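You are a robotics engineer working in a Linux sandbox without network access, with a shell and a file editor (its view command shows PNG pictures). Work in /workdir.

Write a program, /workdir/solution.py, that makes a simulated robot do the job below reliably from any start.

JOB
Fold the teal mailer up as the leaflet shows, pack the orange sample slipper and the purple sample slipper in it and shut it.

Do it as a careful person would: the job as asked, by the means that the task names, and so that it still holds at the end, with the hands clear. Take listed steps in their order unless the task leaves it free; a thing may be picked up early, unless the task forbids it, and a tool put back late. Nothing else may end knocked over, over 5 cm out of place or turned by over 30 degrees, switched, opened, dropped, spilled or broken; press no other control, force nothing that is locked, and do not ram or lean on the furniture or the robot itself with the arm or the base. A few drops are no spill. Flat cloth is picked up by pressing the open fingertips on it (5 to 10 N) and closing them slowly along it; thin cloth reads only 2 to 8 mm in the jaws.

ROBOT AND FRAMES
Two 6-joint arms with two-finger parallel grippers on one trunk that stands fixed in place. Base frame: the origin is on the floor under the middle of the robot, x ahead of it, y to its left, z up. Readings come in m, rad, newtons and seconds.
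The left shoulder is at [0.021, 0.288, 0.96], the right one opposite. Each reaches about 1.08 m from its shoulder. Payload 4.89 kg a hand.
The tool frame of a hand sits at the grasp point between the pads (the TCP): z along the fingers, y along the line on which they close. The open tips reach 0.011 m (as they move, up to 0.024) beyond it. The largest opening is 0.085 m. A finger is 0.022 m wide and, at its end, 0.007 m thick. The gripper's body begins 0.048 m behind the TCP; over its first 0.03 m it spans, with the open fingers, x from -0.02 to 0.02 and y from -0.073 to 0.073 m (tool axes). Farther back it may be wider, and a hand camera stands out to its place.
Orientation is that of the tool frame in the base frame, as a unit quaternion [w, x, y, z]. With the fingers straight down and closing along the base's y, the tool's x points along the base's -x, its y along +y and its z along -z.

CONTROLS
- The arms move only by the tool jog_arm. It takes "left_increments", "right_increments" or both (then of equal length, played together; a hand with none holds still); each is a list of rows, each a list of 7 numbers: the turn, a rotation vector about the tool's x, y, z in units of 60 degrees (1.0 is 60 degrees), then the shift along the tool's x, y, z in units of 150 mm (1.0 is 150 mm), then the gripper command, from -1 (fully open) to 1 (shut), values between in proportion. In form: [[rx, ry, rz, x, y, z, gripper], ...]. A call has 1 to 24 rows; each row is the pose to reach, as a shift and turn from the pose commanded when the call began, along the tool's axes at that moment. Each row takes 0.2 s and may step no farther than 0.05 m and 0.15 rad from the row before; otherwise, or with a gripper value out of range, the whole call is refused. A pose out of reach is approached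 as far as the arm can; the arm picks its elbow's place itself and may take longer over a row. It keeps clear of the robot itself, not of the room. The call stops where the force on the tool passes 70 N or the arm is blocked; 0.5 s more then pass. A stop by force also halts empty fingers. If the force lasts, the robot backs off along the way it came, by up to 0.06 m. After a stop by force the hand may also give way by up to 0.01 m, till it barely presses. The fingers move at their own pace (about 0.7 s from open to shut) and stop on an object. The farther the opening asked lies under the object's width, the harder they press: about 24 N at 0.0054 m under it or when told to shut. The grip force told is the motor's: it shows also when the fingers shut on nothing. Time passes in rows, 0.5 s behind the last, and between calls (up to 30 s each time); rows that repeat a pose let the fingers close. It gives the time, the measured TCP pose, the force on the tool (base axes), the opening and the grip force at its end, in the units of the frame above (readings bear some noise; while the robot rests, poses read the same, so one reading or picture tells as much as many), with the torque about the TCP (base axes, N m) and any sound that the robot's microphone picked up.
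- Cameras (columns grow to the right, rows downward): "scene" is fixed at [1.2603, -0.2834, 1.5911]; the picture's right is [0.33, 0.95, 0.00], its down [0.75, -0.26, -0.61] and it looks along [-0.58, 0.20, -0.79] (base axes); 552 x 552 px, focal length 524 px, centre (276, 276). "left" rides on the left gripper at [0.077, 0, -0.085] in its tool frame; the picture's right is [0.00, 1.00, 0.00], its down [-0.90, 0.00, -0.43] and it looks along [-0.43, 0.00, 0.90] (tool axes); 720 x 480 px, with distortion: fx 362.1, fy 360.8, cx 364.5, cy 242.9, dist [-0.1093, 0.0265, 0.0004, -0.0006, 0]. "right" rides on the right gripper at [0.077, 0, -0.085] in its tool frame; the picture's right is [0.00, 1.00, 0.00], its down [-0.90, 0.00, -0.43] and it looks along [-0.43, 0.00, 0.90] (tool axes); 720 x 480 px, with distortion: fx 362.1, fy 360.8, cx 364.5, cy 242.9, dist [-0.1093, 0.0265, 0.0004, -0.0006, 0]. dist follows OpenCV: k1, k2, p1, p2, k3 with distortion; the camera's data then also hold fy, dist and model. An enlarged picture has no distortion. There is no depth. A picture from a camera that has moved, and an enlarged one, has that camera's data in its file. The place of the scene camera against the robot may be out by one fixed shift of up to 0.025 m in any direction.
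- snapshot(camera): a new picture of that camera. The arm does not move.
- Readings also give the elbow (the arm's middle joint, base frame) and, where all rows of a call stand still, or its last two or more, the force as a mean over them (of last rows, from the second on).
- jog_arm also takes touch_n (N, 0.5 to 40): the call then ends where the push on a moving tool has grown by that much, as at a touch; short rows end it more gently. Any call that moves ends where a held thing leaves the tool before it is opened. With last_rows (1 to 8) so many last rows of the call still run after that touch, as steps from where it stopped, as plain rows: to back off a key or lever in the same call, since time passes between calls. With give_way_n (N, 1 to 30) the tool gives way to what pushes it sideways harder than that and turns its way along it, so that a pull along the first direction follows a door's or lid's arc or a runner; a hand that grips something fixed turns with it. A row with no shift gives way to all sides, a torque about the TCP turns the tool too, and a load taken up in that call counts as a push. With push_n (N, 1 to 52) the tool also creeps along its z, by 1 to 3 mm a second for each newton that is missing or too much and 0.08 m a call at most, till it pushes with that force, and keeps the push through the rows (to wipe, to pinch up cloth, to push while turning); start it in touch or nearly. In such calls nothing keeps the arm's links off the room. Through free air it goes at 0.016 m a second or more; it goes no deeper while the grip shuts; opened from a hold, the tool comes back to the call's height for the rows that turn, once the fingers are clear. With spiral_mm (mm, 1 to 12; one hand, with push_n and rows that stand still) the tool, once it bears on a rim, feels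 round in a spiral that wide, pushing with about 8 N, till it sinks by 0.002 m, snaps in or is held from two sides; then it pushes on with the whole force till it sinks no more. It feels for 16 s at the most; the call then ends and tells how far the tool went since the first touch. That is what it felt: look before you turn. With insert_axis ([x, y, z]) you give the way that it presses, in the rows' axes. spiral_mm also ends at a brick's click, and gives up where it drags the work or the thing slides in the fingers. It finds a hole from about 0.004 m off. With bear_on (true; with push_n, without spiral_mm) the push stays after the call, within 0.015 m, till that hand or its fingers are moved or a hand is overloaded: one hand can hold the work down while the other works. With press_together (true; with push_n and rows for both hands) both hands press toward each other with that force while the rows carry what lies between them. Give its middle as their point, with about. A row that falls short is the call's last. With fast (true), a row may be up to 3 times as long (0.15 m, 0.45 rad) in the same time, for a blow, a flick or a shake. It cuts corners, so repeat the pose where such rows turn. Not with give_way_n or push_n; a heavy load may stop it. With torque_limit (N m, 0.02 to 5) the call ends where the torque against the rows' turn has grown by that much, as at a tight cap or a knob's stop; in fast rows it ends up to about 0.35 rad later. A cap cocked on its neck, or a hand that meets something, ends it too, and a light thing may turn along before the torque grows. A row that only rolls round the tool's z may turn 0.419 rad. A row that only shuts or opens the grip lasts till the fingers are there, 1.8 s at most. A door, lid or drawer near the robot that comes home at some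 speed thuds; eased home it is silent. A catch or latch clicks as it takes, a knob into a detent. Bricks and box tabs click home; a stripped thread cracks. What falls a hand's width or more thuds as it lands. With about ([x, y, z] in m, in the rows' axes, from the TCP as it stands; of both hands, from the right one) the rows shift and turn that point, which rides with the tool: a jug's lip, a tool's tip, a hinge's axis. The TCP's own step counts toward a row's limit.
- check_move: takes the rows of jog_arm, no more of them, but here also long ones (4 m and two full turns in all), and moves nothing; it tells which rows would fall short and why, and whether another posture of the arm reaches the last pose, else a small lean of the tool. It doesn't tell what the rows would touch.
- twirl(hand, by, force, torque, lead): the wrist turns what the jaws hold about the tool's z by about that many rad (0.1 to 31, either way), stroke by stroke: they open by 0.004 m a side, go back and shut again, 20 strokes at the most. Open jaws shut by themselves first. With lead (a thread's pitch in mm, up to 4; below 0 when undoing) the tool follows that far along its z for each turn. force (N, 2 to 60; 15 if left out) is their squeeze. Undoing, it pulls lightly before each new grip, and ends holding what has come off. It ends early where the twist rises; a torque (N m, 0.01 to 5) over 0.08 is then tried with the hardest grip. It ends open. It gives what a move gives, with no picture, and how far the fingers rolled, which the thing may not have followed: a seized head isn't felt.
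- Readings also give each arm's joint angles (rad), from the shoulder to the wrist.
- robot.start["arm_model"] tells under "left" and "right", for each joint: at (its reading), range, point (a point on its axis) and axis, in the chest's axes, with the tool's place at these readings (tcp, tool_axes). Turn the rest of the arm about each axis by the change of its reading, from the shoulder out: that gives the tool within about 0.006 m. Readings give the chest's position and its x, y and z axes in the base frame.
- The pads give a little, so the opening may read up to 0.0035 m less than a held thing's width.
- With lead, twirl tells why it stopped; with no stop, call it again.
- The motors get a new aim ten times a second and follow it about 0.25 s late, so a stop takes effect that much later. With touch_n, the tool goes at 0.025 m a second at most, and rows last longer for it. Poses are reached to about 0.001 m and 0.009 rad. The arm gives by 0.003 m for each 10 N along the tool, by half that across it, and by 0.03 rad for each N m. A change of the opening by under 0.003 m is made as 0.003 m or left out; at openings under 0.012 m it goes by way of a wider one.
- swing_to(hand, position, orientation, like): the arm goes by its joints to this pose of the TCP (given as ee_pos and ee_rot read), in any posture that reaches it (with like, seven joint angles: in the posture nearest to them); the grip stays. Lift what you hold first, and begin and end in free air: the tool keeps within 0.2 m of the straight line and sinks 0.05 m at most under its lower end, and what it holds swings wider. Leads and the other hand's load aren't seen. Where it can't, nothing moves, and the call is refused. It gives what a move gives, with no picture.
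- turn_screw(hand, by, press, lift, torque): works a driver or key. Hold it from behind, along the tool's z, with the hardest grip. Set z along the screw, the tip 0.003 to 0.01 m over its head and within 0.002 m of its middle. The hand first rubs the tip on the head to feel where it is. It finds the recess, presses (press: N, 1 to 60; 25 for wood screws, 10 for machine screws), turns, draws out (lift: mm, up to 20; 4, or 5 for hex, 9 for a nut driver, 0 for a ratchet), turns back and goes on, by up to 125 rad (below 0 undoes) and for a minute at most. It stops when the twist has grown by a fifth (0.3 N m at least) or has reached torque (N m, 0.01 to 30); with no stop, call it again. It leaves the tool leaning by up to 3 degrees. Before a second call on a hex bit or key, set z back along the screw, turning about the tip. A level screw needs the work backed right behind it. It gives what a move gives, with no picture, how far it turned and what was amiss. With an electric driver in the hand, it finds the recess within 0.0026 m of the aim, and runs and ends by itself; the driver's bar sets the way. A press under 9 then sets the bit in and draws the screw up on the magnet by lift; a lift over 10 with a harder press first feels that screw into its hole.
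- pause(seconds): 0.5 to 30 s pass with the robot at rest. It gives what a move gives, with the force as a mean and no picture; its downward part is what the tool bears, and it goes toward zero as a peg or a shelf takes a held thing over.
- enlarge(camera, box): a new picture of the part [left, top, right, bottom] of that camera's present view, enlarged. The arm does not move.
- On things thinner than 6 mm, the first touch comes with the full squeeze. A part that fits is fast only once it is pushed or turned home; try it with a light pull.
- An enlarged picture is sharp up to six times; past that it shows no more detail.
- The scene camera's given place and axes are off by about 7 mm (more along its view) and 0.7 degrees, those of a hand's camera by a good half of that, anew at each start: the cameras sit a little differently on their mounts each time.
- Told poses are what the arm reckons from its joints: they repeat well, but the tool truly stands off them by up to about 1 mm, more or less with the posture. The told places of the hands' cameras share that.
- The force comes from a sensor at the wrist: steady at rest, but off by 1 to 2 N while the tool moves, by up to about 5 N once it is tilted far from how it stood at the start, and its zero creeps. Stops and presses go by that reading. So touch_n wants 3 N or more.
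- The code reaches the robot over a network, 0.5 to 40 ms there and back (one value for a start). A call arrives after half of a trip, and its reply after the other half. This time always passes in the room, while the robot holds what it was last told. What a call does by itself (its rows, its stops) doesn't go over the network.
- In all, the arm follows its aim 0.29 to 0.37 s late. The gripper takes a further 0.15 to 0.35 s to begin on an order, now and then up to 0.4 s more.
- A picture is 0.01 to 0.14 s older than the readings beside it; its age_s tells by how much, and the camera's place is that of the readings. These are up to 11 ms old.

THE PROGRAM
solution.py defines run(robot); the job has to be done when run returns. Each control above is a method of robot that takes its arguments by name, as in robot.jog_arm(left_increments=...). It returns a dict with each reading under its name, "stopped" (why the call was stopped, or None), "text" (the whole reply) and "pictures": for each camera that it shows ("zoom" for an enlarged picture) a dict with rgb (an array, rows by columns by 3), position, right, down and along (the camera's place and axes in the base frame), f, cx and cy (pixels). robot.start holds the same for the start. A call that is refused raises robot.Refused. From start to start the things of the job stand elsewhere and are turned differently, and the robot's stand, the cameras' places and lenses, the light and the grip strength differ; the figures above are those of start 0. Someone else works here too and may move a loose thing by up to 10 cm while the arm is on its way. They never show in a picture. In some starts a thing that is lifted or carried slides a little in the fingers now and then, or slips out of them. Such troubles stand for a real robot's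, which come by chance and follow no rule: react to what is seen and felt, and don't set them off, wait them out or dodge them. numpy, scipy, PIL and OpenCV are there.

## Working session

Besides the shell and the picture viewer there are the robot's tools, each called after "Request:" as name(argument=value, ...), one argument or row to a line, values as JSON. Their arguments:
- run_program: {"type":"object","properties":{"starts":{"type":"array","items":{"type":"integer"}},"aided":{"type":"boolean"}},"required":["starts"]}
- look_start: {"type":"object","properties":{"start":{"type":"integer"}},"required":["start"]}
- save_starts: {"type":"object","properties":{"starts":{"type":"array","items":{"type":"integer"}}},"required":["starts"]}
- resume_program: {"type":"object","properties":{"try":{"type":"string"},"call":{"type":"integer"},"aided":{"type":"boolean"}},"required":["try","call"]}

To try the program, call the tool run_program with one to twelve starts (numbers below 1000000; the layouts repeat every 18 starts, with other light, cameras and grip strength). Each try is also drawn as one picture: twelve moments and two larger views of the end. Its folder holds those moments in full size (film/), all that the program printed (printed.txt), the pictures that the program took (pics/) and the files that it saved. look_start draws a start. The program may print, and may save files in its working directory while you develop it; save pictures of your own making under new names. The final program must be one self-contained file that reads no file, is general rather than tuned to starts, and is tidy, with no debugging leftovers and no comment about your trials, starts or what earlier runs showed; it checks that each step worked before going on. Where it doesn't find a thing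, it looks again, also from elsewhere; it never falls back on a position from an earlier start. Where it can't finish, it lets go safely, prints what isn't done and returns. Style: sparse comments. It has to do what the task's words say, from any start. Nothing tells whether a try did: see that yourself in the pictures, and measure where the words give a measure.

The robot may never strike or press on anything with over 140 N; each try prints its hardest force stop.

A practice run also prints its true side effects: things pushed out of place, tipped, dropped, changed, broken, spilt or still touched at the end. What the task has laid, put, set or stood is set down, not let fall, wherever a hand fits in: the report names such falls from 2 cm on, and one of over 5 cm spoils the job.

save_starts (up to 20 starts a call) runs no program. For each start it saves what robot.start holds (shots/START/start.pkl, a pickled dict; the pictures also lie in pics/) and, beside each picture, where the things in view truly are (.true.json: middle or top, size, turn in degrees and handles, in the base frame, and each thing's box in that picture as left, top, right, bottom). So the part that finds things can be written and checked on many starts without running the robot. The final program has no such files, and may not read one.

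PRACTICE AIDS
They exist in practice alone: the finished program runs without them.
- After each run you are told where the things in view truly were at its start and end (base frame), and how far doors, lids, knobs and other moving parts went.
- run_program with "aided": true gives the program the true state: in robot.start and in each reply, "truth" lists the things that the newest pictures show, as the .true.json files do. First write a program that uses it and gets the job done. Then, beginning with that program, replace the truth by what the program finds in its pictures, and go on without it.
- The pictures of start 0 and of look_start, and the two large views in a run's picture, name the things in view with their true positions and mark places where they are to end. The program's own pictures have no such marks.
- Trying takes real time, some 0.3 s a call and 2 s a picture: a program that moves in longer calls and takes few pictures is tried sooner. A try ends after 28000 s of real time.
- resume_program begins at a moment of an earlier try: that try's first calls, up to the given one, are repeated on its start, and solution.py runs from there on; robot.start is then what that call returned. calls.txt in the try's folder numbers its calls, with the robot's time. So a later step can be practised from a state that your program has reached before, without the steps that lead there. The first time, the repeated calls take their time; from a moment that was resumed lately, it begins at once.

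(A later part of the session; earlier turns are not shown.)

```bash
cd /workdir; python3 -c "
import json,pickle,numpy as np
from collections import defaultdict
A=defaultdict(list)
for i in range(18):
    T={}
    for c in ['scene','left','right']:
        for t in json.load(open(f'shots/{i}/pics/000_{c}.true.json'))['things']: T[t['name']]=t
    m=T['teal mailer']
    a=np.radians(m['yaw']);R=np.array([[np.cos(a),-np.sin(a),0],[np.sin(a),np.cos(a),0],[0,0,1]])
    c=np.array(m['centre'])
    for n,t in T.items():
        if n.startswith('teal') and 'pivot' in t:
            A[n].append(np.r_[R.T@(np.array(t['centre'])-c),R.T@(np.array(t['pivot'])-c),R.T@np.array(t['axis']), R.T@(np.array(t.get('handles',[c])[0])-c)])
np.set_printoptions(precision=4,suppress=True,linewidth=200)
for n,v in sorted(A.items()):
    v=np.array(v);print(n,len(v));print('   ',np.median(v,0));print('   ',v.std(0))
"
```

```text
teal mailer back wall 18
    [-0.0001  0.1002  0.     -0.0002  0.0676  0.      1.0001  0.0022  0.      0.      0.      0.    ]
    [0.0007 0.0005 0.     0.0006 0.0004 0.     0.0031 0.0056 0.     0.     0.     0.    ]
teal mailer front wall 9
    [ 0.0004 -0.0997  0.      0.0001 -0.0677  0.     -1.004  -0.0025  0.      0.      0.      0.    ]
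    [0.0004 0.0005 0.     0.0002 0.0007 0.     0.0032 0.0044 0.     0.     0.     0.    ]
teal mailer left back ear 15
    [-0.1279  0.0986  0.     -0.0973  0.1003  0.     -0.0025  1.0002  0.     -0.1527  0.0947  0.    ]
    [0.0007 0.0008 0.     0.0006 0.0006 0.     0.0057 0.0029 0.     0.0008 0.0008 0.    ]
teal mailer left front ear 16
    [-0.1277 -0.099   0.     -0.0972 -0.1008  0.     -0.0022  1.0001  0.     -0.1526 -0.095   0.    ]
    [0.0005 0.0009 0.     0.0004 0.0007 0.     0.0055 0.0028 0.     0.0005 0.0008 0.    ]
teal mailer left inner wall 18
    [-0.2044 -0.0005  0.     -0.1725 -0.0003  0.     -0.0022  1.0001  0.     -0.2288 -0.0001  0.    ]
    [0.0003 0.001  0.     0.0003 0.001  0.     0.0056 0.0031 0.     0.0004 0.0012 0.    ]
teal mailer left lid wing 16
    [-0.1141  0.1999  0.     -0.0895  0.1967  0.     -0.0022  1.0001  0.     -0.1377  0.2143  0.    ]
    [0.0012 0.0006 0.     0.0011 0.0006 0.     0.0055 0.0029 0.     0.0012 0.0009 0.    ]
teal mailer left outer wall 17
    [-0.1335 -0.0002  0.     -0.1004 -0.0004  0.     -0.0025  1.0002  0.      0.      0.      0.    ]
    [0.0004 0.0008 0.     0.0005 0.0006 0.     0.0053 0.0032 0.     0.     0.     0.    ]
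teal mailer left wall top 18
    [-0.1691 -0.0003  0.     -0.1656 -0.0004  0.     -0.0022  1.0001  0.      0.      0.      0.    ]
    [0.0004 0.0009 0.     0.0004 0.0009 0.     0.0056 0.0031 0.     0.     0.     0.    ]
teal mailer lid 15
    [ 0.      0.1982  0.     -0.0001  0.1323  0.      1.     -0.0001  0.      0.      0.      0.    ]
    [0.0013 0.0004 0.     0.0008 0.0003 0.     0.0028 0.0057 0.     0.     0.     0.    ]
teal mailer right back ear 9
    [ 0.1279  0.0983  0.      0.0973  0.1004  0.     -0.0001 -0.9992  0.      0.1531  0.0947  0.    ]
    [0.0006 0.0007 0.     0.0007 0.0005 0.     0.0064 0.0022 0.     0.0008 0.0008 0.    ]
teal mailer right front ear 6
    [ 0.1279 -0.098   0.      0.0978 -0.0999  0.      0.0032 -1.0041  0.      0.1534 -0.0938  0.    ]
    [0.0004 0.0007 0.     0.0004 0.0004 0.     0.0024 0.0031 0.     0.0004 0.0006 0.    ]
teal mailer right inner wall 3
    [ 0.2048  0.0011  0.      0.1728  0.001   0.      0.0025 -1.0002  0.      0.2288  0.001   0.    ]
    [0.0003 0.001  0.     0.0004 0.0008 0.     0.0041 0.0026 0.     0.0002 0.0012 0.    ]
teal mailer right lid wing 13
    [ 0.1142  0.1998  0.      0.0895  0.1966  0.     -0.0001 -1.      0.      0.1375  0.2144  0.    ]
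    [0.0012 0.0007 0.     0.0013 0.0005 0.     0.006  0.0027 0.     0.0012 0.0007 0.    ]
teal mailer right outer wall 6
    [ 0.1336  0.0008  0.      0.1009  0.0006  0.      0.0041 -1.0007  0.      0.      0.      0.    ]
    [0.0004 0.001  0.     0.0003 0.0009 0.     0.0058 0.0035 0.     0.     0.     0.    ]
teal mailer right wall top 5
    [ 0.1692  0.0011  0.      0.1656  0.0011  0.      0.0057 -1.0012  0.      0.      0.      0.    ]
    [0.0004 0.0008 0.     0.0002 0.0008 0.     0.0035 0.0038 0.     0.     0.     0.    ]
teal mailer tuck flap 14
    [-0.      0.2931  0.     -0.      0.264   0.      0.9996  0.0009  0.     -0.0002  0.3142  0.    ]
    [0.0018 0.0004 0.     0.0014 0.0003 0.     0.0029 0.0059 0.     0.0018 0.0003 0.    ]
```

```bash
cd /workdir; cat > solution.py <<'EOF'
import numpy as np, os, sys
def run(robot):
    print(os.getcwd(), os.listdir('.'), os.path.exists('/workdir/shots'), sys.version)
    print([a for a in dir(robot) if not a.startswith('_')])
    for t in robot.start.get('truth', []): print(t)
    r = robot.enlarge(camera='scene', box=[290,70,552,332])
    print(r['text'])
    r = robot.enlarge(camera='scene', box=[345,95,455,205])
    r = robot.enlarge(camera='scene', box=[395,125,505,235])
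    r = robot.enlarge(camera='scene', box=[440,140,550,250])
    r = robot.enlarge(camera='scene', box=[315,135,425,245])
    r = robot.enlarge(camera='scene', box=[360,165,470,275])
    r = robot.enlarge(camera='scene', box=[400,190,510,300])
    r = robot.jog_arm(left_increments=[[0,0,0,0,0,0,1]]*3, right_increments=[[0,0,0,0,0,0,0]]*3)
    print(r['text']); print(r.keys(), r['pictures'].keys())
    r = robot.snapshot(camera='left')
    print(r['text']); print(r.keys(), r['pictures'].keys())
    r = robot.check_move(left_increments=[[0,0,0,-5,0,0,1]])
    print(r)
EOF
```

```text
(no output)
```

Request:
run_program(
  starts=[6],
  aided=true,
)

```text
start 6: the program ran to its end; ended at 2 s after 10 calls; force stops 0; side effects: none; picture: runs/002_start6/film.png
truly, at the start (base frame, m): teal mailer middle [0.746, -0.161, 0.741], turned -43.0 degrees; orange sample slipper middle [0.459, 0.104, 0.761], turned -86.0 degrees; teal mailer inside top [0.749, -0.158, 0.743], turned -43.0 degrees; purple sample slipper middle [1.091, -0.156, 0.761], turned 99.0 degrees; teal mailer front wall middle [0.679, -0.234, 0.741], turned to 0.0 degrees (shut 90.0, open 0.0); teal mailer left front ear middle [0.585, -0.147, 0.741], turned to -0.0 degrees (shut 90.0, open 0.0); teal mailer right front ear middle [0.774, -0.32, 0.741], turned to -0.0 degrees (shut 90.0, open 0.0); teal mailer left outer wall middle [0.648, -0.07, 0.741], turned to 0.0 degrees (shut 90.0, open 0.0); teal mailer left wall top middle [0.622, -0.046, 0.741], turned to 0.0 degrees (shut 90.0, open 0.0); teal mailer left inner wall middle [0.596, -0.022, 0.741], turned to 0.0 degrees (shut 90.0, open 0.0); teal mailer right outer wall middle [0.845, -0.251, 0.741], turned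 to 0.0 degrees (shut 90.0, open 0.0); teal mailer left lid wing middle [0.798, 0.064, 0.741], turned to 0.0 degrees (shut 90.0, open 0.0); teal mailer left back ear middle [0.719, -0.001, 0.741], turned to 0.0 degrees (shut 90.0, open 0.0); teal mailer right wall top middle [0.871, -0.275, 0.741], turned to 0.0 degrees (shut 90.0, open 0.0); mailer leaflet middle [0.975, 0.24, 0.873], turned -38.0 degrees; teal mailer back wall middle [0.814, -0.087, 0.741], turned to -0.0 degrees (shut 90.0, open 0.0)
truly, at the end (base frame, m): teal mailer middle [0.746, -0.161, 0.741], turned -43.0 degrees; orange sample slipper middle [0.459, 0.104, 0.761], turned -86.0 degrees; teal mailer inside top [0.749, -0.158, 0.743], turned -43.0 degrees; purple sample slipper middle [1.091, -0.156, 0.761], turned 99.0 degrees; teal mailer front wall middle [0.679, -0.234, 0.741], turned to 0.0 degrees (shut 90.0, open 0.0); teal mailer left front ear middle [0.585, -0.147, 0.741], turned to -0.0 degrees (shut 90.0, open 0.0); teal mailer right front ear middle [0.774, -0.32, 0.741], turned to -0.0 degrees (shut 90.0, open 0.0); teal mailer left outer wall middle [0.648, -0.07, 0.741], turned to 0.0 degrees (shut 90.0, open 0.0); teal mailer left wall top middle [0.622, -0.046, 0.741], turned to 0.0 degrees (shut 90.0, open 0.0); teal mailer left inner wall middle [0.596, -0.022, 0.741], turned to 0.0 degrees (shut 90.0, open 0.0); teal mailer right outer wall middle [0.845, -0.251, 0.741], turned to 0.0 degrees (shut 90.0, open 0.0); teal mailer left lid wing middle [0.798, 0.064, 0.741], turned to 0.0 degrees (shut 90.0, open 0.0); teal mailer left back ear middle [0.719, -0.001, 0.741], turned to 0.0 degrees (shut 90.0, open 0.0); teal mailer right wall top middle [0.871, -0.275, 0.741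], turned to 0.0 degrees (shut 90.0, open 0.0); mailer leaflet middle [0.975, 0.24, 0.873], turned -38.0 degrees; teal mailer back wall middle [0.814, -0.087, 0.741], turned to -0.0 degrees (shut 90.0, open 0.0)
truly, parts that move: teal mailer front wall turns from 90 (shut) to 0 (open) degrees: 0 at the start, 0 to 0 on the way, 0 at the end; teal mailer left front ear turns from 90 (shut) to 0 (open) degrees: -0 at the start, -0 to -0 on the way, -0 at the end; teal mailer right front ear turns from 90 (shut) to 0 (open) degrees: -0 at the start, -0 to -0 on the way, -0 at the end; teal mailer left outer wall turns from 90 (shut) to 0 (open) degrees: 0 at the start, 0 to 0 on the way, 0 at the end; teal mailer left wall top turns from 90 (shut) to 0 (open) degrees: 0 at the start, 0 to 0 on the way, 0 at the end; teal mailer left inner wall turns from 90 (shut) to 0 (open) degrees: 0 at the start, 0 to 0 on the way, 0 at the end; teal mailer right outer wall turns from 90 (shut) to 0 (open) degrees: 0 at the start, 0 to 0 on the way, 0 at the end; teal mailer left lid wing turns from 90 (shut) to 0 (open) degrees: 0 at the start, 0 to 0 on the way, 0 at the end
5, 0.139, 0.041], 'yaw': 99.0, 'tilt': 0, 'foot_top_z': [0.74, 0.781]}, {'name': 'teal mailer front wall', 'centre': [0.679, -0.234, 0.741], 'moves': 'turns', 'axis': [-0.74, 0.68, 0.0], 'pivot': [0.701, -0.21, 0.741], 'now': 0.0, 'shut_open': [90.0, 0.0]}, {'name': 'teal mailer left front ear', 'centre': [0.585, -0.147, 0.741], 'handles': [[0.57, -0.127, 0.741]], 'moves': 'turns', 'axis': [0.68, 0.74, 0.0], 'pivot': [0.606, -0.169, 0.741], 'now': -0.0, 'shut_open': [90.0, 0.0]}, {'name': 'teal mailer right front ear', 'centre': [0.774, -0.32, 0.741], 'handles': [[0.795, -0.334, 0.741]], 'moves': 'turns', 'axis':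 [-0.68, -0.74, 0.0], 'pivot': [0.75, -0.301, 0.741], 'now': -0.0, 'shut_open': [90.0, 0.0]}, {'name': 'teal mailer left outer wall', 'centre': [0.648, -0.07, 0.741], 'moves': 'turns', 'axis': [0.68, 0.74, 0.0], 'pivot': [0.672, -0.092, 0.741], 'now': 0.0, 'shut_open': [90.0, 0.0]}, {'name': 'teal mailer left wall top', 'centre': [0.622, -0.046, 0.741], 'moves': 'turns', 'axis': [0.68, 0.74, 0.0], 'pivot': [0.624, -0.048, 0.741], 'now': 0.0, 'shut_open': [90.0, 0.0]}, {'name': 'teal mailer left inner wall', 'centre': [0.596, -0.022, 0.741], 'handles': [[0.578, -0.006, 0.741]], 'moves': 'turns', 'axis': [0.68, 0.74, 0.0], 'pivot': [0.619, -0.044, 0.741], 'now': 0.0, 'shut_open': [90.0, 0.0]}, {'name': 'teal mailer right outer wall', 'centre': [0.845, -0.251, 0.741], 'moves': 'turns', 'axis': [-0.68, -0.74, 0.0], 'pivot': [0.82, -0.229, 0.741], 'now': 0.0, 'shut_open': [90.0, 0.0]}, {'name': 'teal mailer left lid wing', 'centre': [0.798, 0.064, 0.741], 'handles': [[0.79, 0.09, 0.741]], 'moves': 'turns', 'axis': [0.68, 0.74, 0.0], 'pivot': [0.814, 0.045, 0.741], 'now': 0.0, 'shut_open': [90.0, 0.0]}, {'name': 'teal mailer left back ear', 'centre': [0.719, -0.001, 0.741], 'handles': [[0.698, 0.013, 0.741]], 'moves': 'turns', 'axis': [0.68, 0.74, 0.0], 'pivot': [0.743, -0.021, 0.741], 'now': 0.0, 'shut_open': [90.0, 0.0]}, {'name': 'teal mailer right wall top', 'centre': [0.871, -0.275, 0.741], 'moves': 'turns', 'axis': [-0.68, -0.74, 0.0], 'pivot': [0.868, -0.273, 0.741], 'now': 0.0, 'shut_open': [90.0, 0.0]}, {'name': 'mailer leaflet', 'centre': [0.975, 0.24, 0.873], 'size': [0.42, 0.193, 0.265], 'yaw': -38.0, 'tilt': 0, 'foot_top_z': [0.74, 1.005]}, {'name': 'teal mailer back wall', 'centre': [0.814, -0.087, 0.741], 'moves': 'turns', 'axis': [0.74, -0.68, 0.0], 'pivot': [0.792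, -0.111, 0.741], 'now': -0.0, 'shut_open': [90.0, 0.0]}], 'pictures': {}}
```

```bash
cd /workdir; ls -R runs/002_start6; cut -c1-400 runs/002_start6/printed.txt | grep -v "^{'name"; cat runs/002_start6/calls.txt | cut -c1-200
```

```text
runs/002_start6:
calls.txt
film
film.png
pics
printed.txt
solution.py

runs/002_start6/film:
00_0s.png
01_0s.png
02_0s.png
03_0s.png
04_0s.png
05_0s.png
06_2s.png
07_2s.png
08_2s.png
09_2s.png
10_2s.png
11_2s.png

runs/002_start6/pics:
000_left.json
000_left.png
000_right.json
000_right.png
000_scene.json
000_scene.png
001_zoom.json
001_zoom.png
002_zoom.json
002_zoom.png
003_zoom.json
003_zoom.png
004_zoom.json
004_zoom.png
005_zoom.json
005_zoom.png
006_zoom.json
006_zoom.png
007_zoom.json
007_zoom.png
009_left.json
009_left.png
/workdir/runs/002_start6 ['.link', 'solution.py', 'printed.txt', 'pics'] True 3.13.15 (main, Aug  5 2026, 12:25:43) [GCC 15.3.0]
['Refused', 'start']
2.11 times; it has an f, cx and cy of its own
t: 2.1
left_ee_pos: [0.6259, 0.215, 1.0532]
left_ee_rot: [0.001, 0.0, 1.0, 0.0]
left_ft_force: [0.2, -0.2, 0.5]
left_mean force: [0.19, -0.08, 0.37]
left_torque: [0.02, 0.05, 0.0]
left_width: 0.0
left_grasp_force: 35.3
left_joint angles: [0.122, 0.243, 0.0, 1.525, 1.772, 1.571, 0.124]
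left_elbow: [0.161, 0.4, 1.3719]
right_ee_pos: [0.5566, -0.3087, 0.9918]
right_ee_rot: [-0.001, -0.002, 1.0, -0.001]
right_ft_force: [-0.2, 0.0, 0.0]
right_mean force: [-0.05, 0.0, 0.07]
right_torque: [-0.01, -0.03, 0.0]
right_width: 0.0432
right_grasp_force: 0.0
right_joint angles: [-0.045, 0.068, 0.0, 1.895, 1.962, 1.573, -0.049]
right_elbow: [0.0891, -0.414, 1.3839]
left joints allow a turn about the tool's z of: [3.142, -2.793]
right joints allow a turn about the tool's z of: [2.967, -2.967]
chest position: [-0.0001, 0.0001, 0.96]
chest axes: [[1.0, 0.0, 0.0], [0.0, 1.0, 0.0], [0.0, 0.0, 1.0]]
dict_keys(['stopped', 'text', 't', 'left_ee_pos', 'left_ee_rot', 'left_ft_force', 'left_mean force', 'left_torque', 'left_width', 'left_grasp_force', 'left_joint angles', 'left_elbow', 'right_ee_pos', 'right_ee_rot', 'right_ft_force', 'right_mean force', 'right_torque', 'right_width', 'right_grasp_force', 'right_joint angles', 'right_elbow', "left joints allow a turn about the tool's z of", "right
taken
dict_keys(['stopped', 'text', 'taken', 'truth', 'pictures']) dict_keys(['left'])
{'stopped': None, 'text': 'left hand would fall short: row 1 (row 1: joint 3 at its end (1 is at the shoulder); short by 0.484 m and 0.0 rad; no clear posture reaches the last pose from here)', 'left hand would fall short': 'row 1 (row 1: joint 3 at its end (1 is at the shoulder); short by 0.484 m and 0.0 rad; no clear posture reaches the last pose from here)', 'truth': [{'name': 'teal mailer', 'c
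1 0.0 s enlarge
2 0.1 s enlarge
3 0.1 s enlarge
4 0.1 s enlarge
5 0.2 s enlarge
6 0.2 s enlarge
7 0.2 s enlarge
8 2.1 s jog_arm
9 2.1 s snapshot
10 2.1 s check_move
```

```bash
cd /workdir; python3 -c "
from PIL import Image
W=Image.new('RGB',(552*3,552*2))
for k,i in enumerate(range(2,8)):
    im=Image.open(f'runs/002_start6/pics/00{i}_zoom.png');print(im.size)
    W.paste(im,(552*(k%3),552*(k//3)))
W.save('pics/t.png')
"
```

```text
(552, 552)
(552, 552)
(552, 552)
(552, 552)
(552, 552)
(552, 552)
```

View /workdir/pics/t.png

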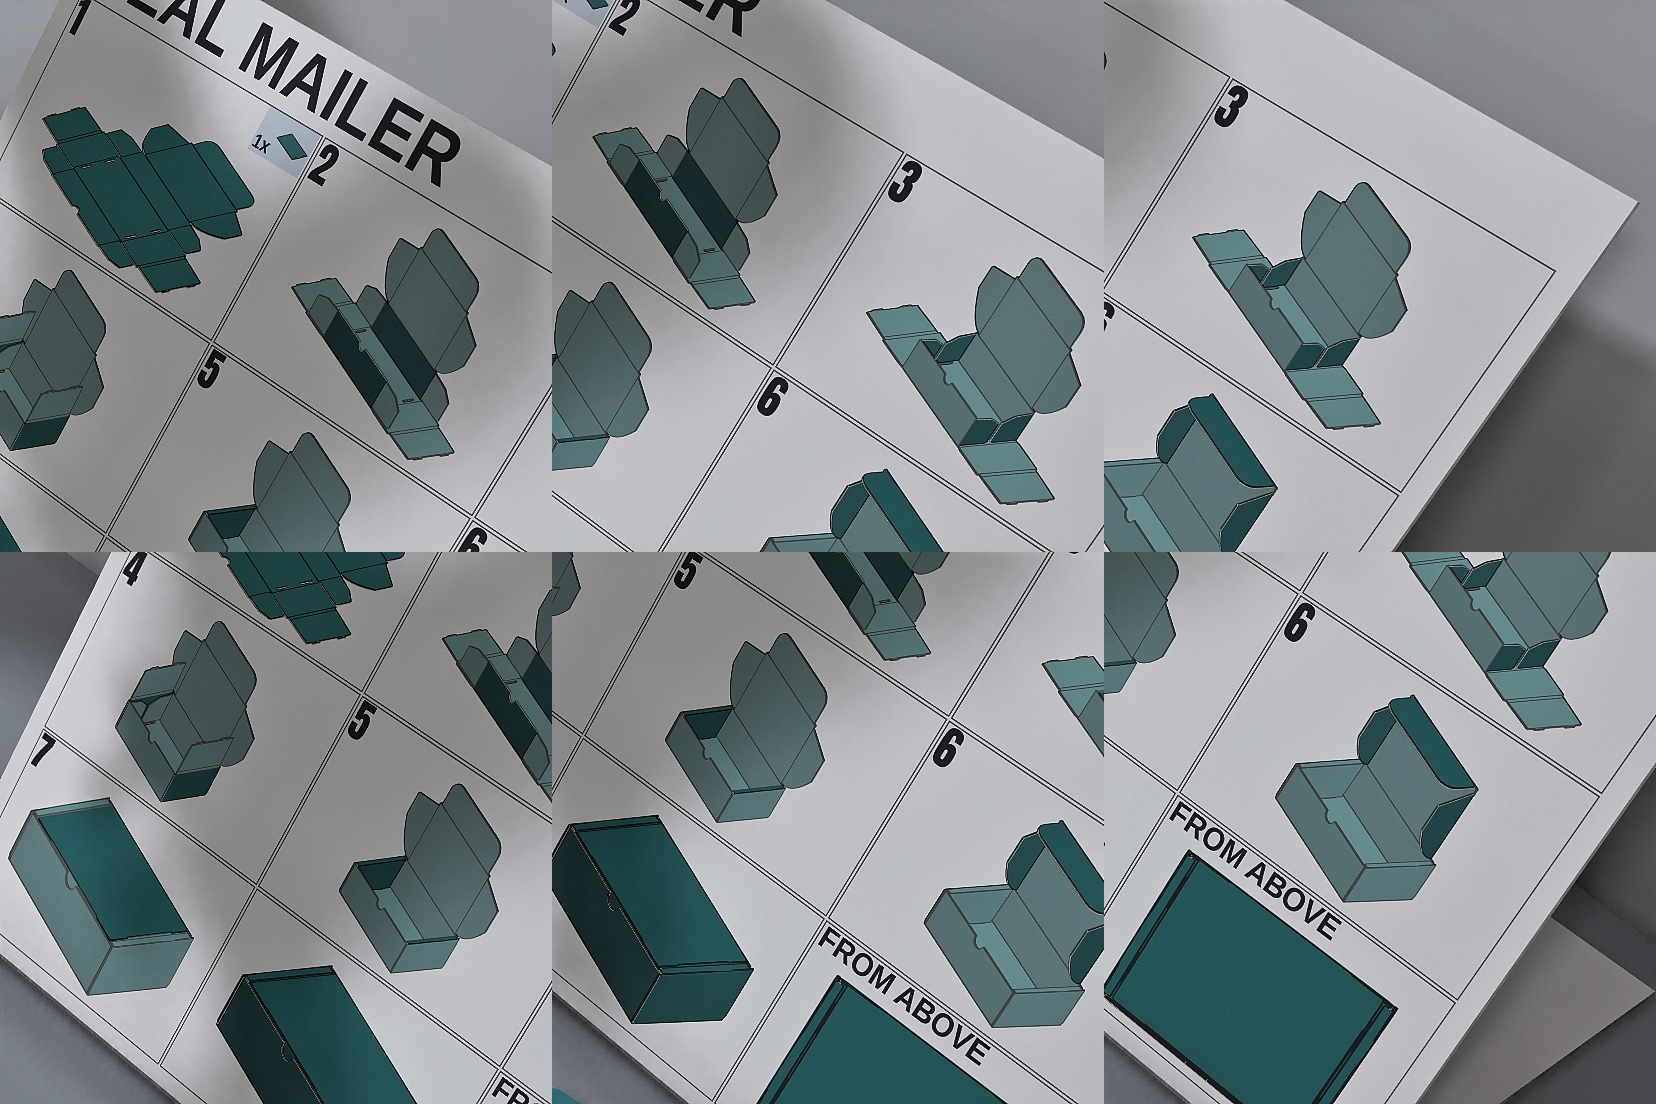

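View /workdir/runs/002_start6/pics/001_zoom.png

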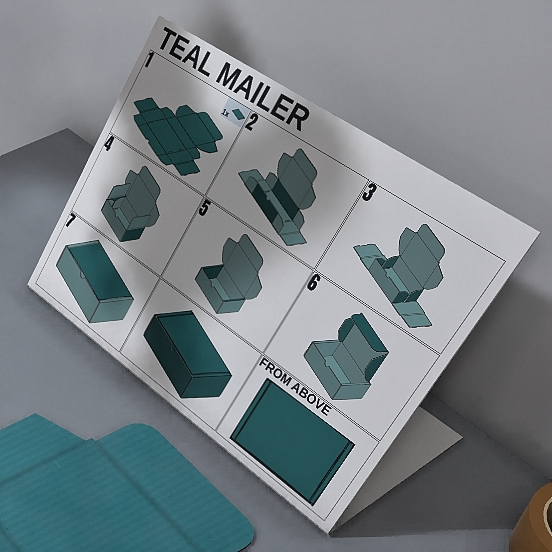

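View /workdir/runs/002_start6/film.png

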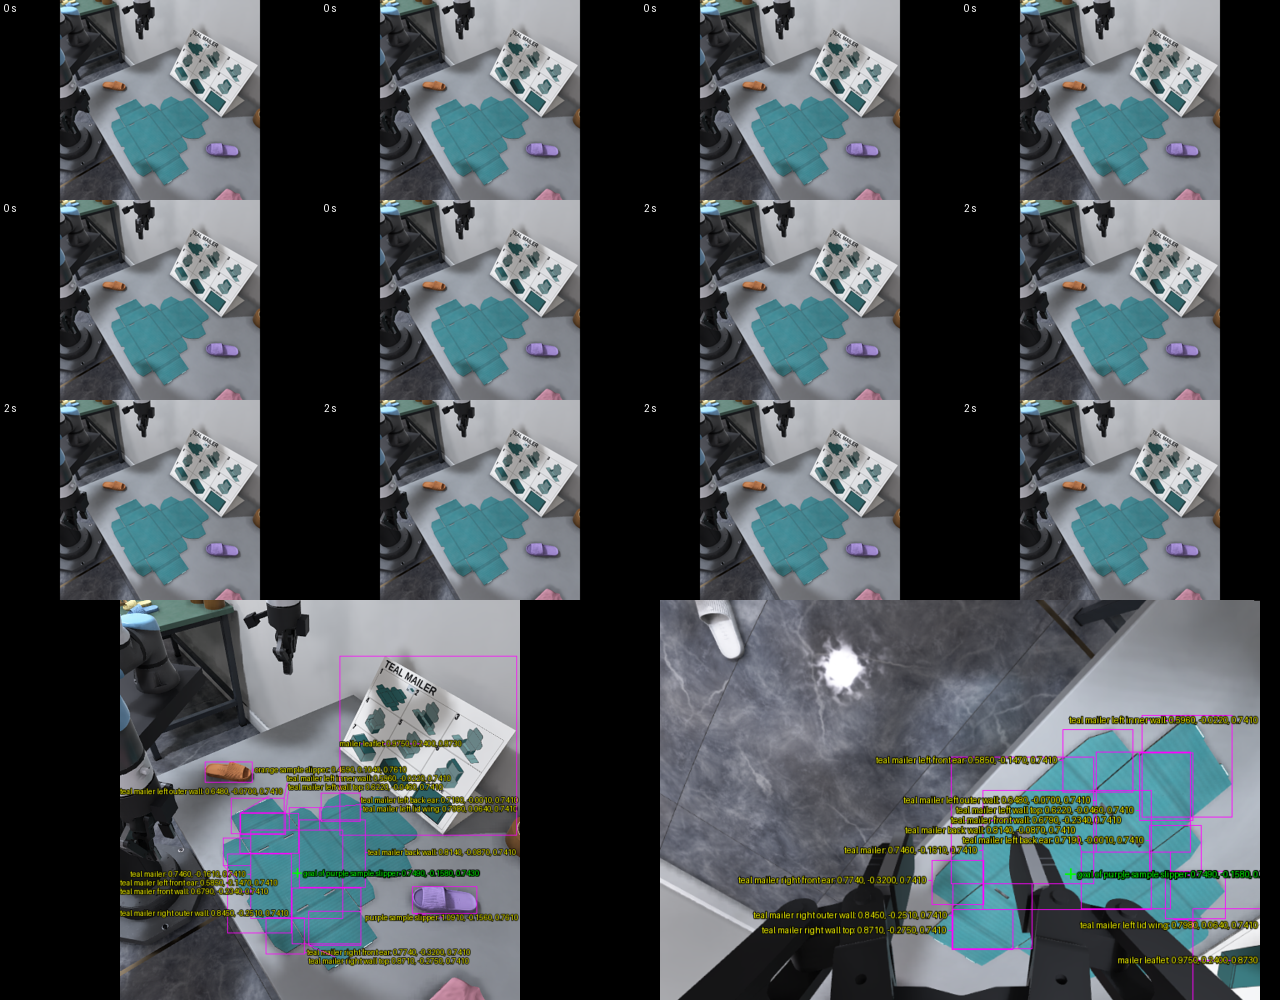

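```bash
cd /workdir; mkdir -p dev
cat > dev/lib0.py <<'EOF'
import numpy as np, json, time
from scipy.spatial.transform import Rotation as Rot
np.set_printoptions(precision=1, suppress=True, linewidth=200)
LOG=open('log.txt','a')
def log(*a):
    print(*a,file=LOG); LOG.flush()
def unit(v):
    v=np.asarray(v,float); return v/np.linalg.norm(v)
def pose(p,R):
    T=np.eye(4); T[:3,:3]=R; T[:3,3]=p; return T
def rz(a): return Rot.from_euler('z',a,degrees=True).as_matrix()
def rx(a): return Rot.from_euler('x',a,degrees=True).as_matrix()
def ry(a): return Rot.from_euler('y',a,degrees=True).as_matrix()
def tip_len(w):
    y=37-(85.4-w)/2
    return 11+np.sqrt(57.5**2-y*y)-44
def measured(r,h):
    q=r[h+'_ee_rot']
    return pose(np.array(r[h+'_ee_pos'])*1000,Rot.from_quat([q[1],q[2],q[3],q[0]]).as_matrix())
def axes(z,cam):
    z=unit(z); x=np.asarray(cam,float); x=unit(x-z*(x@z))
    return np.c_[x,np.cross(z,x),z]
SHORT={'front wall':'F','back wall':'B','left front ear':'lfe','right front ear':'rfe','left back ear':'lbe','right back ear':'rbe','left outer wall':'lO','left wall top':'lT','left inner wall':'lI','right outer wall':'rO','right wall top':'rT','right inner wall':'rI','lid':'Lid','tuck flap':'Tk','left lid wing':'lW','right lid wing':'rW'}
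class Bot:
    def __init__(s,robot):
        s.robot=robot; s.r=robot.start; s.n=0
        s.cmd={h:measured(s.r,h) for h in ('left','right')}
        s.w={h:min(85,s.r[h+'_width']*1000) for h in s.cmd}
        s.B=np.eye(4); s.T={}; s.note(s.r)
    def note(s,r):
        s.fresh={t['name']:t for t in r.get('truth',[])}
        s.T.update(s.fresh)
    def true_box(s):
        m=s.T['teal mailer']; a=m['yaw']
        return pose([m['centre'][0]*1000,m['centre'][1]*1000,740],rz(a))
    def tip(s,h):
        T=np.linalg.inv(s.B)@measured(s.r,h)
        return T[:3,3]+T[:3,2]*tip_len(s.r[h+'_width']*1000)
    def force(s,h):
        return s.B[:3,:3].T@np.array(s.r.get(h+'_mean force',s.r[h+'_ft_force']))
    def angles(s):
        o=' '.join(f"{v}={s.fresh['teal mailer '+k]['now']:.0f}" for k,v in SHORT.items() if 'teal mailer '+k in s.fresh and abs(s.fresh['teal mailer '+k]['now'])>0.5)
        m=s.fresh.get('teal mailer')
        if m:
            c=np.linalg.inv(s.B)@np.r_[np.array(m['centre'])*1000,1]
            o+=f" | box {c[:3]} yaw {m['yaw']} tilt {m['tilt']}"
        return o
    def show(s,tag=''):
        r=s.r
        snd=[f'{k}:{v}' for k,v in r.items() if 'sound' in k or 'heard' in k]
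        log(f"#{s.n} t={r['t']:.0f} {tag} L{s.tip('left')} f{s.force('left')} w{r['left_width']*1000:.0f} R{s.tip('right')} f{s.force('right')} w{r['right_width']*1000:.0f} {s.angles()}", r['stopped'] or '', *snd)
    def call(s,name,**k):
        r=getattr(s.robot,name)(**k); s.n+=1; s.note(r)
        if 'left_ee_pos' in r: s.r=r
        return r
    def snap(s,c='scene'):
        r=s.call('snapshot',camera=c); log(f'#{s.n} snap {c}',s.angles()); return r['pictures'][c]
    def zoom(s,p,half,c='scene',pic=None):
        pic=pic or s.robot.start['pictures'].get(c) or s.snap(c)
        d=(s.B@np.r_[p,1])[:3]/1000-pic['position']; z=d@pic['along']
        u=pic['cx']+pic['f']*(d@pic['right'])/z; v=pic['cy']+pic['f']*(d@pic['down'])/z; e=half/1000*pic['f']/z
        H,W=pic['rgb'].shape[:2]
        u=np.clip(u,e,W-e); v=np.clip(v,e,H-e)
        r=s.call('enlarge',camera=c,box=[int(u-e),int(v-e),int(u+e),int(v+e)]); log(f'#{s.n} zoom {c}',s.angles()); return r['pictures']['zoom']
    def P(s,tip,R,w):
        """TCP pose in the base frame from fingertip point and axes in the box frame"""
        return (s.B@pose(np.asarray(tip,float)-R[:,2]*tip_len(w),R),w)
    def go(s,left=None,right=None,step=40,turn=0.13,tag='',hold=0,**k):
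        ways={h:([v] if isinstance(v,tuple) else list(v)) for h,v in (('left',left),('right',right)) if v is not None}
        n=max(map(len,ways.values()))
        for h in ways: ways[h]=[(s.cmd[h],s.w[h])]+ways[h]+[ways[h][-1]]*(n-len(ways[h]))
        rows={h:[] for h in ways}
        for i in range(n):
            m=1; rv={}
            for h,W in ways.items():
                A,B=W[i][0],W[i+1][0]
                rv[h]=Rot.from_matrix(A[:3,:3].T@B[:3,:3]).as_rotvec()
                m=max(m,int(np.ceil(np.linalg.norm(B[:3,3]-A[:3,3])/step)),int(np.ceil(np.linalg.norm(rv[h])/turn)))
            for h,W in ways.items():
                (A,wa),(B,wb)=W[i],W[i+1]
                for j in range(1,m+1):
                    f=j/m
                    rows[h].append((pose(A[:3,3]*(1-f)+B[:3,3]*f,A[:3,:3]@Rot.from_rotvec(rv[h]*f).as_matrix()),wa*(1-f)+wb*f))
        for h in rows: rows[h]+=[rows[h][-1]]*hold
        N=len(next(iter(rows.values())))
        for a in range(0,N,24):
            args={}
            for h in rows:
                C=np.linalg.inv(s.cmd[h]); L=[]
                for T,w in rows[h][a:a+24]:
                    D=C@T
                    L.append([float(x) for x in np.r_[Rot.from_matrix(D[:3,:3]).as_rotvec()/(np.pi/3),D[:3,3]/150,np.clip(1-2*w/85,-1,1)]])
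                args[h+'_increments']=L
            r=s.call('jog_arm',**args,**k)
            for h in rows:
                s.cmd[h],s.w[h]=rows[h][a:a+24][-1]
                if r['stopped'] or 'push_n' in k: s.cmd[h]=measured(r,h)
            s.show(tag)
            extra=[l for l in r['text'].split('\n') if not any(l.startswith(p) for p in ('t:','left_','right_','chest','left joints allow','right joints allow'))]
            if extra: log('    ',extra)
            if r['stopped']: break
        return r
    def err(s,h):
        D=np.linalg.inv(s.cmd[h])@measured(s.r,h)
        return s.B[:3,:3].T@s.cmd[h][:3,:3]@D[:3,3], np.degrees(Rot.from_matrix(D[:3,:3]).as_rotvec())
EOF
cat > solution.py <<'EOF'
import sys; sys.path.insert(0,'/workdir/dev')
from lib0 import *
def run(robot):
    b=Bot(robot); b.B=b.true_box(); P=b.P
    D=axes([0,0,-1],[-1,0,0])
    # pictures of the blank from above
    look=axes([-0.43,0,-0.9],[-1,0,0])
    b.go(left=P([40,95,260],look,85),right=P([0,-330,250],D,85)); log(b.err('left'),b.err('right'))
    b.snap('left')
    for box in ([120,0,480,240],[300,0,660,240],[120,150,480,390],[300,150,660,390]):
        b.call('enlarge',camera='left',box=box)
    RL=rx(-30)@D
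    b.go(left=[P([0,40,120],RL,0),P([0,40,20],RL,0)],right=[P([-50,-145,100],D,0),P([-50,-148,20],D,0)]); log(b.err('left'),b.err('right'))
    b.go(right=P([-50,-148,-6],D,0),touch_n=4,step=2,tag='table'); log(b.r['text'])
    z0=b.tip('right')[2]
    b.go(right=P([-50,-148,z0+1.5],D,0),hold=2); log(b.err('right'))
    b.go(left=P([0,40,-6],RL,0),touch_n=8,step=2,tag='hold')
    b.call('pause',seconds=0.5); b.show()
    b.zoom([0,-60,20],150)
    b.go(right=P([-50,-130,z0+1.5],D,0),touch_n=3,step=1,tag='edge')
    b.call('pause',seconds=0.5); b.show()
    p=b.tip('right')
    for a in (5,10,15,20,30,45):
        t=np.radians(a)
        b.go(right=P(p+[0,64.5*(1-np.cos(t))+0.5,64.5*np.sin(t)*0.9],D,0),step=2,hold=2,tag=f'lift{a}')
    b.zoom([0,-60,20],150)
EOF
```

```text
(no output)
```

Request:
run_program(
  starts=[4],
  aided=true,
)

```text
start 4: the program ran to its end; ended at 29 s after 21 calls; force stops 0; side effects: gift box is still touched; picture: runs/003_start4/film.png
truly, at the start (base frame, m): teal mailer middle [0.698, 0.018, 0.741], turned -5.0 degrees; orange sample slipper middle [0.366, -0.021, 0.761], turned -50.0 degrees; teal mailer inside top [0.698, 0.022, 0.743], turned -5.0 degrees; purple sample slipper middle [0.955, 0.184, 0.761], turned -9.0 degrees; teal mailer left lid wing middle [0.6, 0.226, 0.741], turned to 0.0 degrees (shut 90.0, open 0.0); teal mailer lid middle [0.713, 0.215, 0.741], turned to -0.0 degrees (shut 90.0, open 0.0); teal mailer left back ear middle [0.578, 0.126, 0.741], turned to 0.0 degrees (shut 90.0, open 0.0); teal mailer tuck flap middle [0.721, 0.31, 0.741], turned to -0.0 degrees (shut 90.0, open 0.0); teal mailer back wall middle [0.706, 0.117, 0.741], turned to -0.0 degrees (shut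 90.0, open 0.0); mailer leaflet middle [0.656, 0.509, 0.873], turned 12.0 degrees; teal mailer left front ear middle [0.562, -0.071, 0.741], turned to -0.0 degrees (shut 90.0, open 0.0); teal mailer right lid wing middle [0.827, 0.208, 0.741], turned to 0.0 degrees (shut 90.0, open 0.0); teal mailer left outer wall middle [0.565, 0.028, 0.741], turned to 0.0 degrees (shut 90.0, open 0.0); teal mailer left wall top middle [0.529, 0.031, 0.741], turned to 0.0 degrees (shut 90.0, open 0.0); teal mailer front wall middle [0.69, -0.082, 0.741], turned to 0.0 degrees (shut 90.0, open 0.0); teal mailer left inner wall middle [0.494, 0.034, 0.741], turned to 0.0 degrees (shut 90.0, open 0.0)
truly, at the end (base frame, m): teal mailer middle [0.698, 0.018, 0.742], turned -5.0 degrees; orange sample slipper middle [0.366, -0.021, 0.761], turned -50.0 degrees; teal mailer inside top [0.698, 0.022, 0.743], turned -5.0 degrees; purple sample slipper middle [0.955, 0.184, 0.761], turned -9.0 degrees; teal mailer back wall middle [0.706, 0.118, 0.741], turned to 0.0 degrees (shut 90.0, open 0.0); teal mailer front wall middle [0.69, -0.082, 0.742], turned to -0.0 degrees (shut 90.0, open 0.0); teal mailer left front ear middle [0.562, -0.071, 0.742], turned to 0.0 degrees (shut 90.0, open 0.0); teal mailer left back ear middle [0.578, 0.126, 0.742], turned to 0.0 degrees (shut 90.0, open 0.0); teal mailer right back ear middle [0.833, 0.106, 0.742], turned to 0.0 degrees (shut 90.0, open 0.0); teal mailer left outer wall middle [0.565, 0.028, 0.742], turned to 0.0 degrees (shut 90.0, open 0.0); teal mailer right outer wall middle [0.831, 0.007, 0.742], turned to 0.0 degrees (shut 90.0, open 0.0); teal mailer lid middle [0.714, 0.216, 0.741], turned to -0.0 degrees (shut 90.0, open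 0.0); teal mailer left wall top middle [0.529, 0.031, 0.742], turned to -0.0 degrees (shut 90.0, open 0.0); teal mailer right wall top middle [0.867, 0.004, 0.742], turned to -0.0 degrees (shut 90.0, open 0.0); teal mailer left lid wing middle [0.6, 0.226, 0.742], turned to 0.0 degrees (shut 90.0, open 0.0); teal mailer right lid wing middle [0.827, 0.208, 0.741], turned to 0.0 degrees (shut 90.0, open 0.0)
truly, parts that move: teal mailer left lid wing turns from 90 (shut) to 0 (open) degrees: 0 at the start, 0 to 0 on the way, 0 at the end; teal mailer lid turns from 90 (shut) to 0 (open) degrees: -0 at the start, -0 to -0 on the way, -0 at the end; teal mailer left back ear turns from 90 (shut) to 0 (open) degrees: 0 at the start, 0 to 0 on the way, 0 at the end; teal mailer tuck flap turns from 90 (shut) to 0 (open) degrees: -0 at the start, -0 to -0 on the way, -0 at the end; teal mailer back wall turns from 90 (shut) to 0 (open) degrees: -0 at the start, -0 to -0 on the way, 0 at the end; teal mailer left front ear turns from 90 (shut) to 0 (open) degrees: -0 at the start, -0 to -0 on the way, 0 at the end; teal mailer right lid wing turns from 90 (shut) to 0 (open) degrees: 0 at the start, 0 to 0 on the way, 0 at the end; teal mailer left outer wall turns from 90 (shut) to 0 (open) degrees: 0 at the start, 0 to 0 on the way, 0 at the end
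```

```bash
cd /workdir; cat runs/003_start4/log.txt; cat > dev/mont.py <<'EOF'
import sys,glob
from PIL import Image, ImageDraw
# mont.py run [cols] [size] ids...
run=glob.glob(f'/workdir/runs/{int(sys.argv[1]):03d}_*')[0]
cols=int(sys.argv[2]); size=int(sys.argv[3]); ids=sys.argv[4:]
fs=sorted(glob.glob(run+'/pics/*.png'))
if ids and ids[0]=='film': fs=sorted(glob.glob(run+'/film/*.png'))
elif ids and ids[0].startswith('-'): fs=fs[int(ids[0]):]
elif ids: fs=[f for i in ids for f in fs if int(f.split('/')[-1].split('_')[0])==int(i)]
else: fs=[f for f in fs if not f.split('/')[-1].startswith('000')]
ims=[Image.open(f).convert('RGB') for f in fs]
ims=[im.resize((size,int(size*im.size[1]/im.size[0])),Image.LANCZOS) for im in ims]
h=max(im.size[1] for im in ims)
W=Image.new('RGB',(size*min(cols,len(ims)),h*((len(ims)+cols-1)//cols)))
for k,(f,im) in enumerate(zip(fs,ims)):
    ImageDraw.Draw(im).text((3,3),f.split('/')[-1],fill=(255,255,0))
    W.paste(im,(size*(k%cols),h*(k//cols)))
W.save('/workdir/pics/t.png')
EOF
python3 dev/mont.py 3 2 720
```

```text
#1 t=2  L[ 39.3  95.4 260.3] f[ 0.8  1.2 -0.3] w85 R[  -0.1 -329.2  250. ] f[ 0.4 -0.1  0. ] w85  | box [ 0. -0.  1.] yaw -5.0 tilt 0 
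(array([-0.8,  0.4,  0.2]), array([ 0.1, -0.1, -0. ])) (array([-0.1,  0.7, -0.1]), array([-0.1,  0.1, -0.1]))
#2 snap left  | box [ 0. -0.  1.] yaw -5.0 tilt 0
#7 t=5  L[-0.5 40.5 19.9] f[ 1.4 -0.4 -0.4] w0 R[ -50.1 -147.    19.7] f[-0.2  0.1 -0.3] w0  | box [ 0. -0.  1.] yaw -5.0 tilt 0 
(array([-0.5,  0.5, -0.1]), array([ 0.1,  0.1, -0. ])) (array([-0.1,  1. , -0.3]), array([-0.1,  0. , -0.1]))
#8 t=8 table L[-0.6 40.8 20.1] f[ 1.6 -0.5 -0.3] w0 R[ -50.3 -146.9   -0.4] f[ 0.  -0.1  0.6] w0  | box [ 0. -0.  1.] yaw -5.0 tilt 0 stopped in row 13 (right hand): the force on the tool changed by as much as was asked; the commanded pose now lies on the row's line, as far along as the tool got
     ["stopped in row 13 (right hand): the force on the tool changed by as much as was asked; the commanded pose now lies on the row's line, as far along as the tool got"]
t: 8.2
left_ee_pos: [0.702, 0.0707, 0.7811]
left_ee_rot: [-0.012, 0.042, 0.965, -0.258]
left_ft_force: [1.6, -0.6, -0.3]
left_torque: [0.06, 0.2, -0.1]
left_width: 0.0
left_grasp_force: 16.2
left_joint angles: [0.143, 0.78, 0.0, 1.567, 2.377, 1.049, 0.063]
left_elbow: [0.355, 0.371, 1.2621]
right_ee_pos: [0.6351, -0.124, 0.7638]
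right_ee_rot: [0.0, 0.043, 0.999, 0.001]
right_ft_force: [0.0, -0.1, 0.6]
right_torque: [0.05, 0.03, 0.01]
right_width: 0.0
right_grasp_force: 16.4
right_joint angles: [0.265, 0.672, 0.0, 1.717, 2.391, 1.569, 0.353]
right_elbow: [0.314, -0.344, 1.2921]
right joints allow a turn about the tool's z of: [2.618, -3.316]
chest position: [-0.0, -0.0001, 0.9599]
chest axes: [[1.0, 0.0, 0.0], [0.0, 1.0, 0.0], [0.0, 0.0, 1.0]]
stopped in row 13 (right hand): the force on the tool changed by as much as was asked; the commanded pose now lies on the row's line, as far along as the tool got
#9 t=9  L[-0.6 40.8 20.1] f[ 1.5 -0.5 -0.6] w0 R[ -49.5 -148.4    0.7] f[-0.3 -0.1  0.2] w0  | box [ 0. -0.  1.] yaw -5.0 tilt 0 
(array([ 0.5, -0.5, -0.4]), array([-0.1, -0.1,  0. ]))
#10 t=12 hold L[-0.6 40.9  4.4] f[ 1.3 -1.1  1.9] w0 R[ -49.5 -148.4    0.7] f[-0.1 -0.3  0.2] w0  | box [ 0. -0.  1.] yaw -5.0 tilt 0 stopped in row 12 (left hand): the force on the tool changed by as much as was asked; the commanded pose now lies on the row's line, as far along as the tool got
     ["stopped in row 12 (left hand): the force on the tool changed by as much as was asked; the commanded pose now lies on the row's line, as far along as the tool got"]
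#11 t=13  L[-0.5 40.9  4.4] f[ 1.6 -1.4  1.8] w0 R[ -49.5 -148.4    0.7] f[-0.2 -0.   0.1] w0  | box [ 0. -0.  1.] yaw -5.0 tilt 0 
#12 zoom scene  | box [ 0. -0.  1.] yaw -5.0 tilt 0
#13 t=17 edge L[-0.7 41.1  4.6] f[ 1.8 -1.2  0.6] w0 R[ -49.3 -138.1    1.6] f[-0.3 -0.3  0.1] w0  | box [ 0. -0.  2.] yaw -5.0 tilt 0 stopped in row 13 (right hand): the force on the tool changed by as much as was asked; the commanded pose now lies on the row's line, as far along as the tool got
     ["stopped in row 13 (right hand): the force on the tool changed by as much as was asked; the commanded pose now lies on the row's line, as far along as the tool got"]
#14 t=18  L[-0.7 41.1  4.6] f[ 1.3 -0.7  0.4] w0 R[ -49.4 -138.5    0.4] f[-0.1 -0.5  0.6] w0  | box [ 0. -0.  2.] yaw -5.0 tilt 0 
#15 t=19 lift5 L[-0.6 41.1  4.6] f[ 1.2 -0.7  0.2] w0 R[ -49.3 -137.3    4.2] f[ 0.1  0.2 -0.7] w0  | box [ 0. -0.  2.] yaw -5.0 tilt 0 
#16 t=21 lift10 L[-0.6 41.   4.6] f[ 1.3 -0.8  0.3] w0 R[ -49.3 -137.5    9.8] f[ 0.  -0.2 -0.5] w0  | box [ 0. -0.  2.] yaw -5.0 tilt 0 
#17 t=22 lift15 L[-0.6 41.   4.6] f[ 1.4 -0.9  0.2] w0 R[ -49.4 -135.5   14.5] f[ 0.  -0.1 -0.4] w0  | box [ 0. -0.  2.] yaw -5.0 tilt 0 
#18 t=24 lift20 L[-0.6 41.   4.6] f[ 1.3 -0.8  0.2] w0 R[ -50.  -134.3   19.3] f[ 0.2 -0.3 -0.5] w0  | box [ 0. -0.  2.] yaw -5.0 tilt 0 
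#19 t=26 lift30 L[-0.6 41.   4.6] f[ 1.3 -0.9  0.3] w0 R[ -49.5 -129.5   28.6] f[-0.2 -0.5 -0.5] w0  | box [ 0. -0.  2.] yaw -5.0 tilt 0 
#20 t=29 lift45 L[-0.6 41.   4.6] f[ 1.3 -0.8  0.2] w0 R[ -49.8 -119.3   40.9] f[ 0.2 -0.4 -0.6] w0  | box [ 0. -0.  2.] yaw -5.0 tilt 0 
#21 zoom scene  | box [ 0. -0.  2.] yaw -5.0 tilt 0
```

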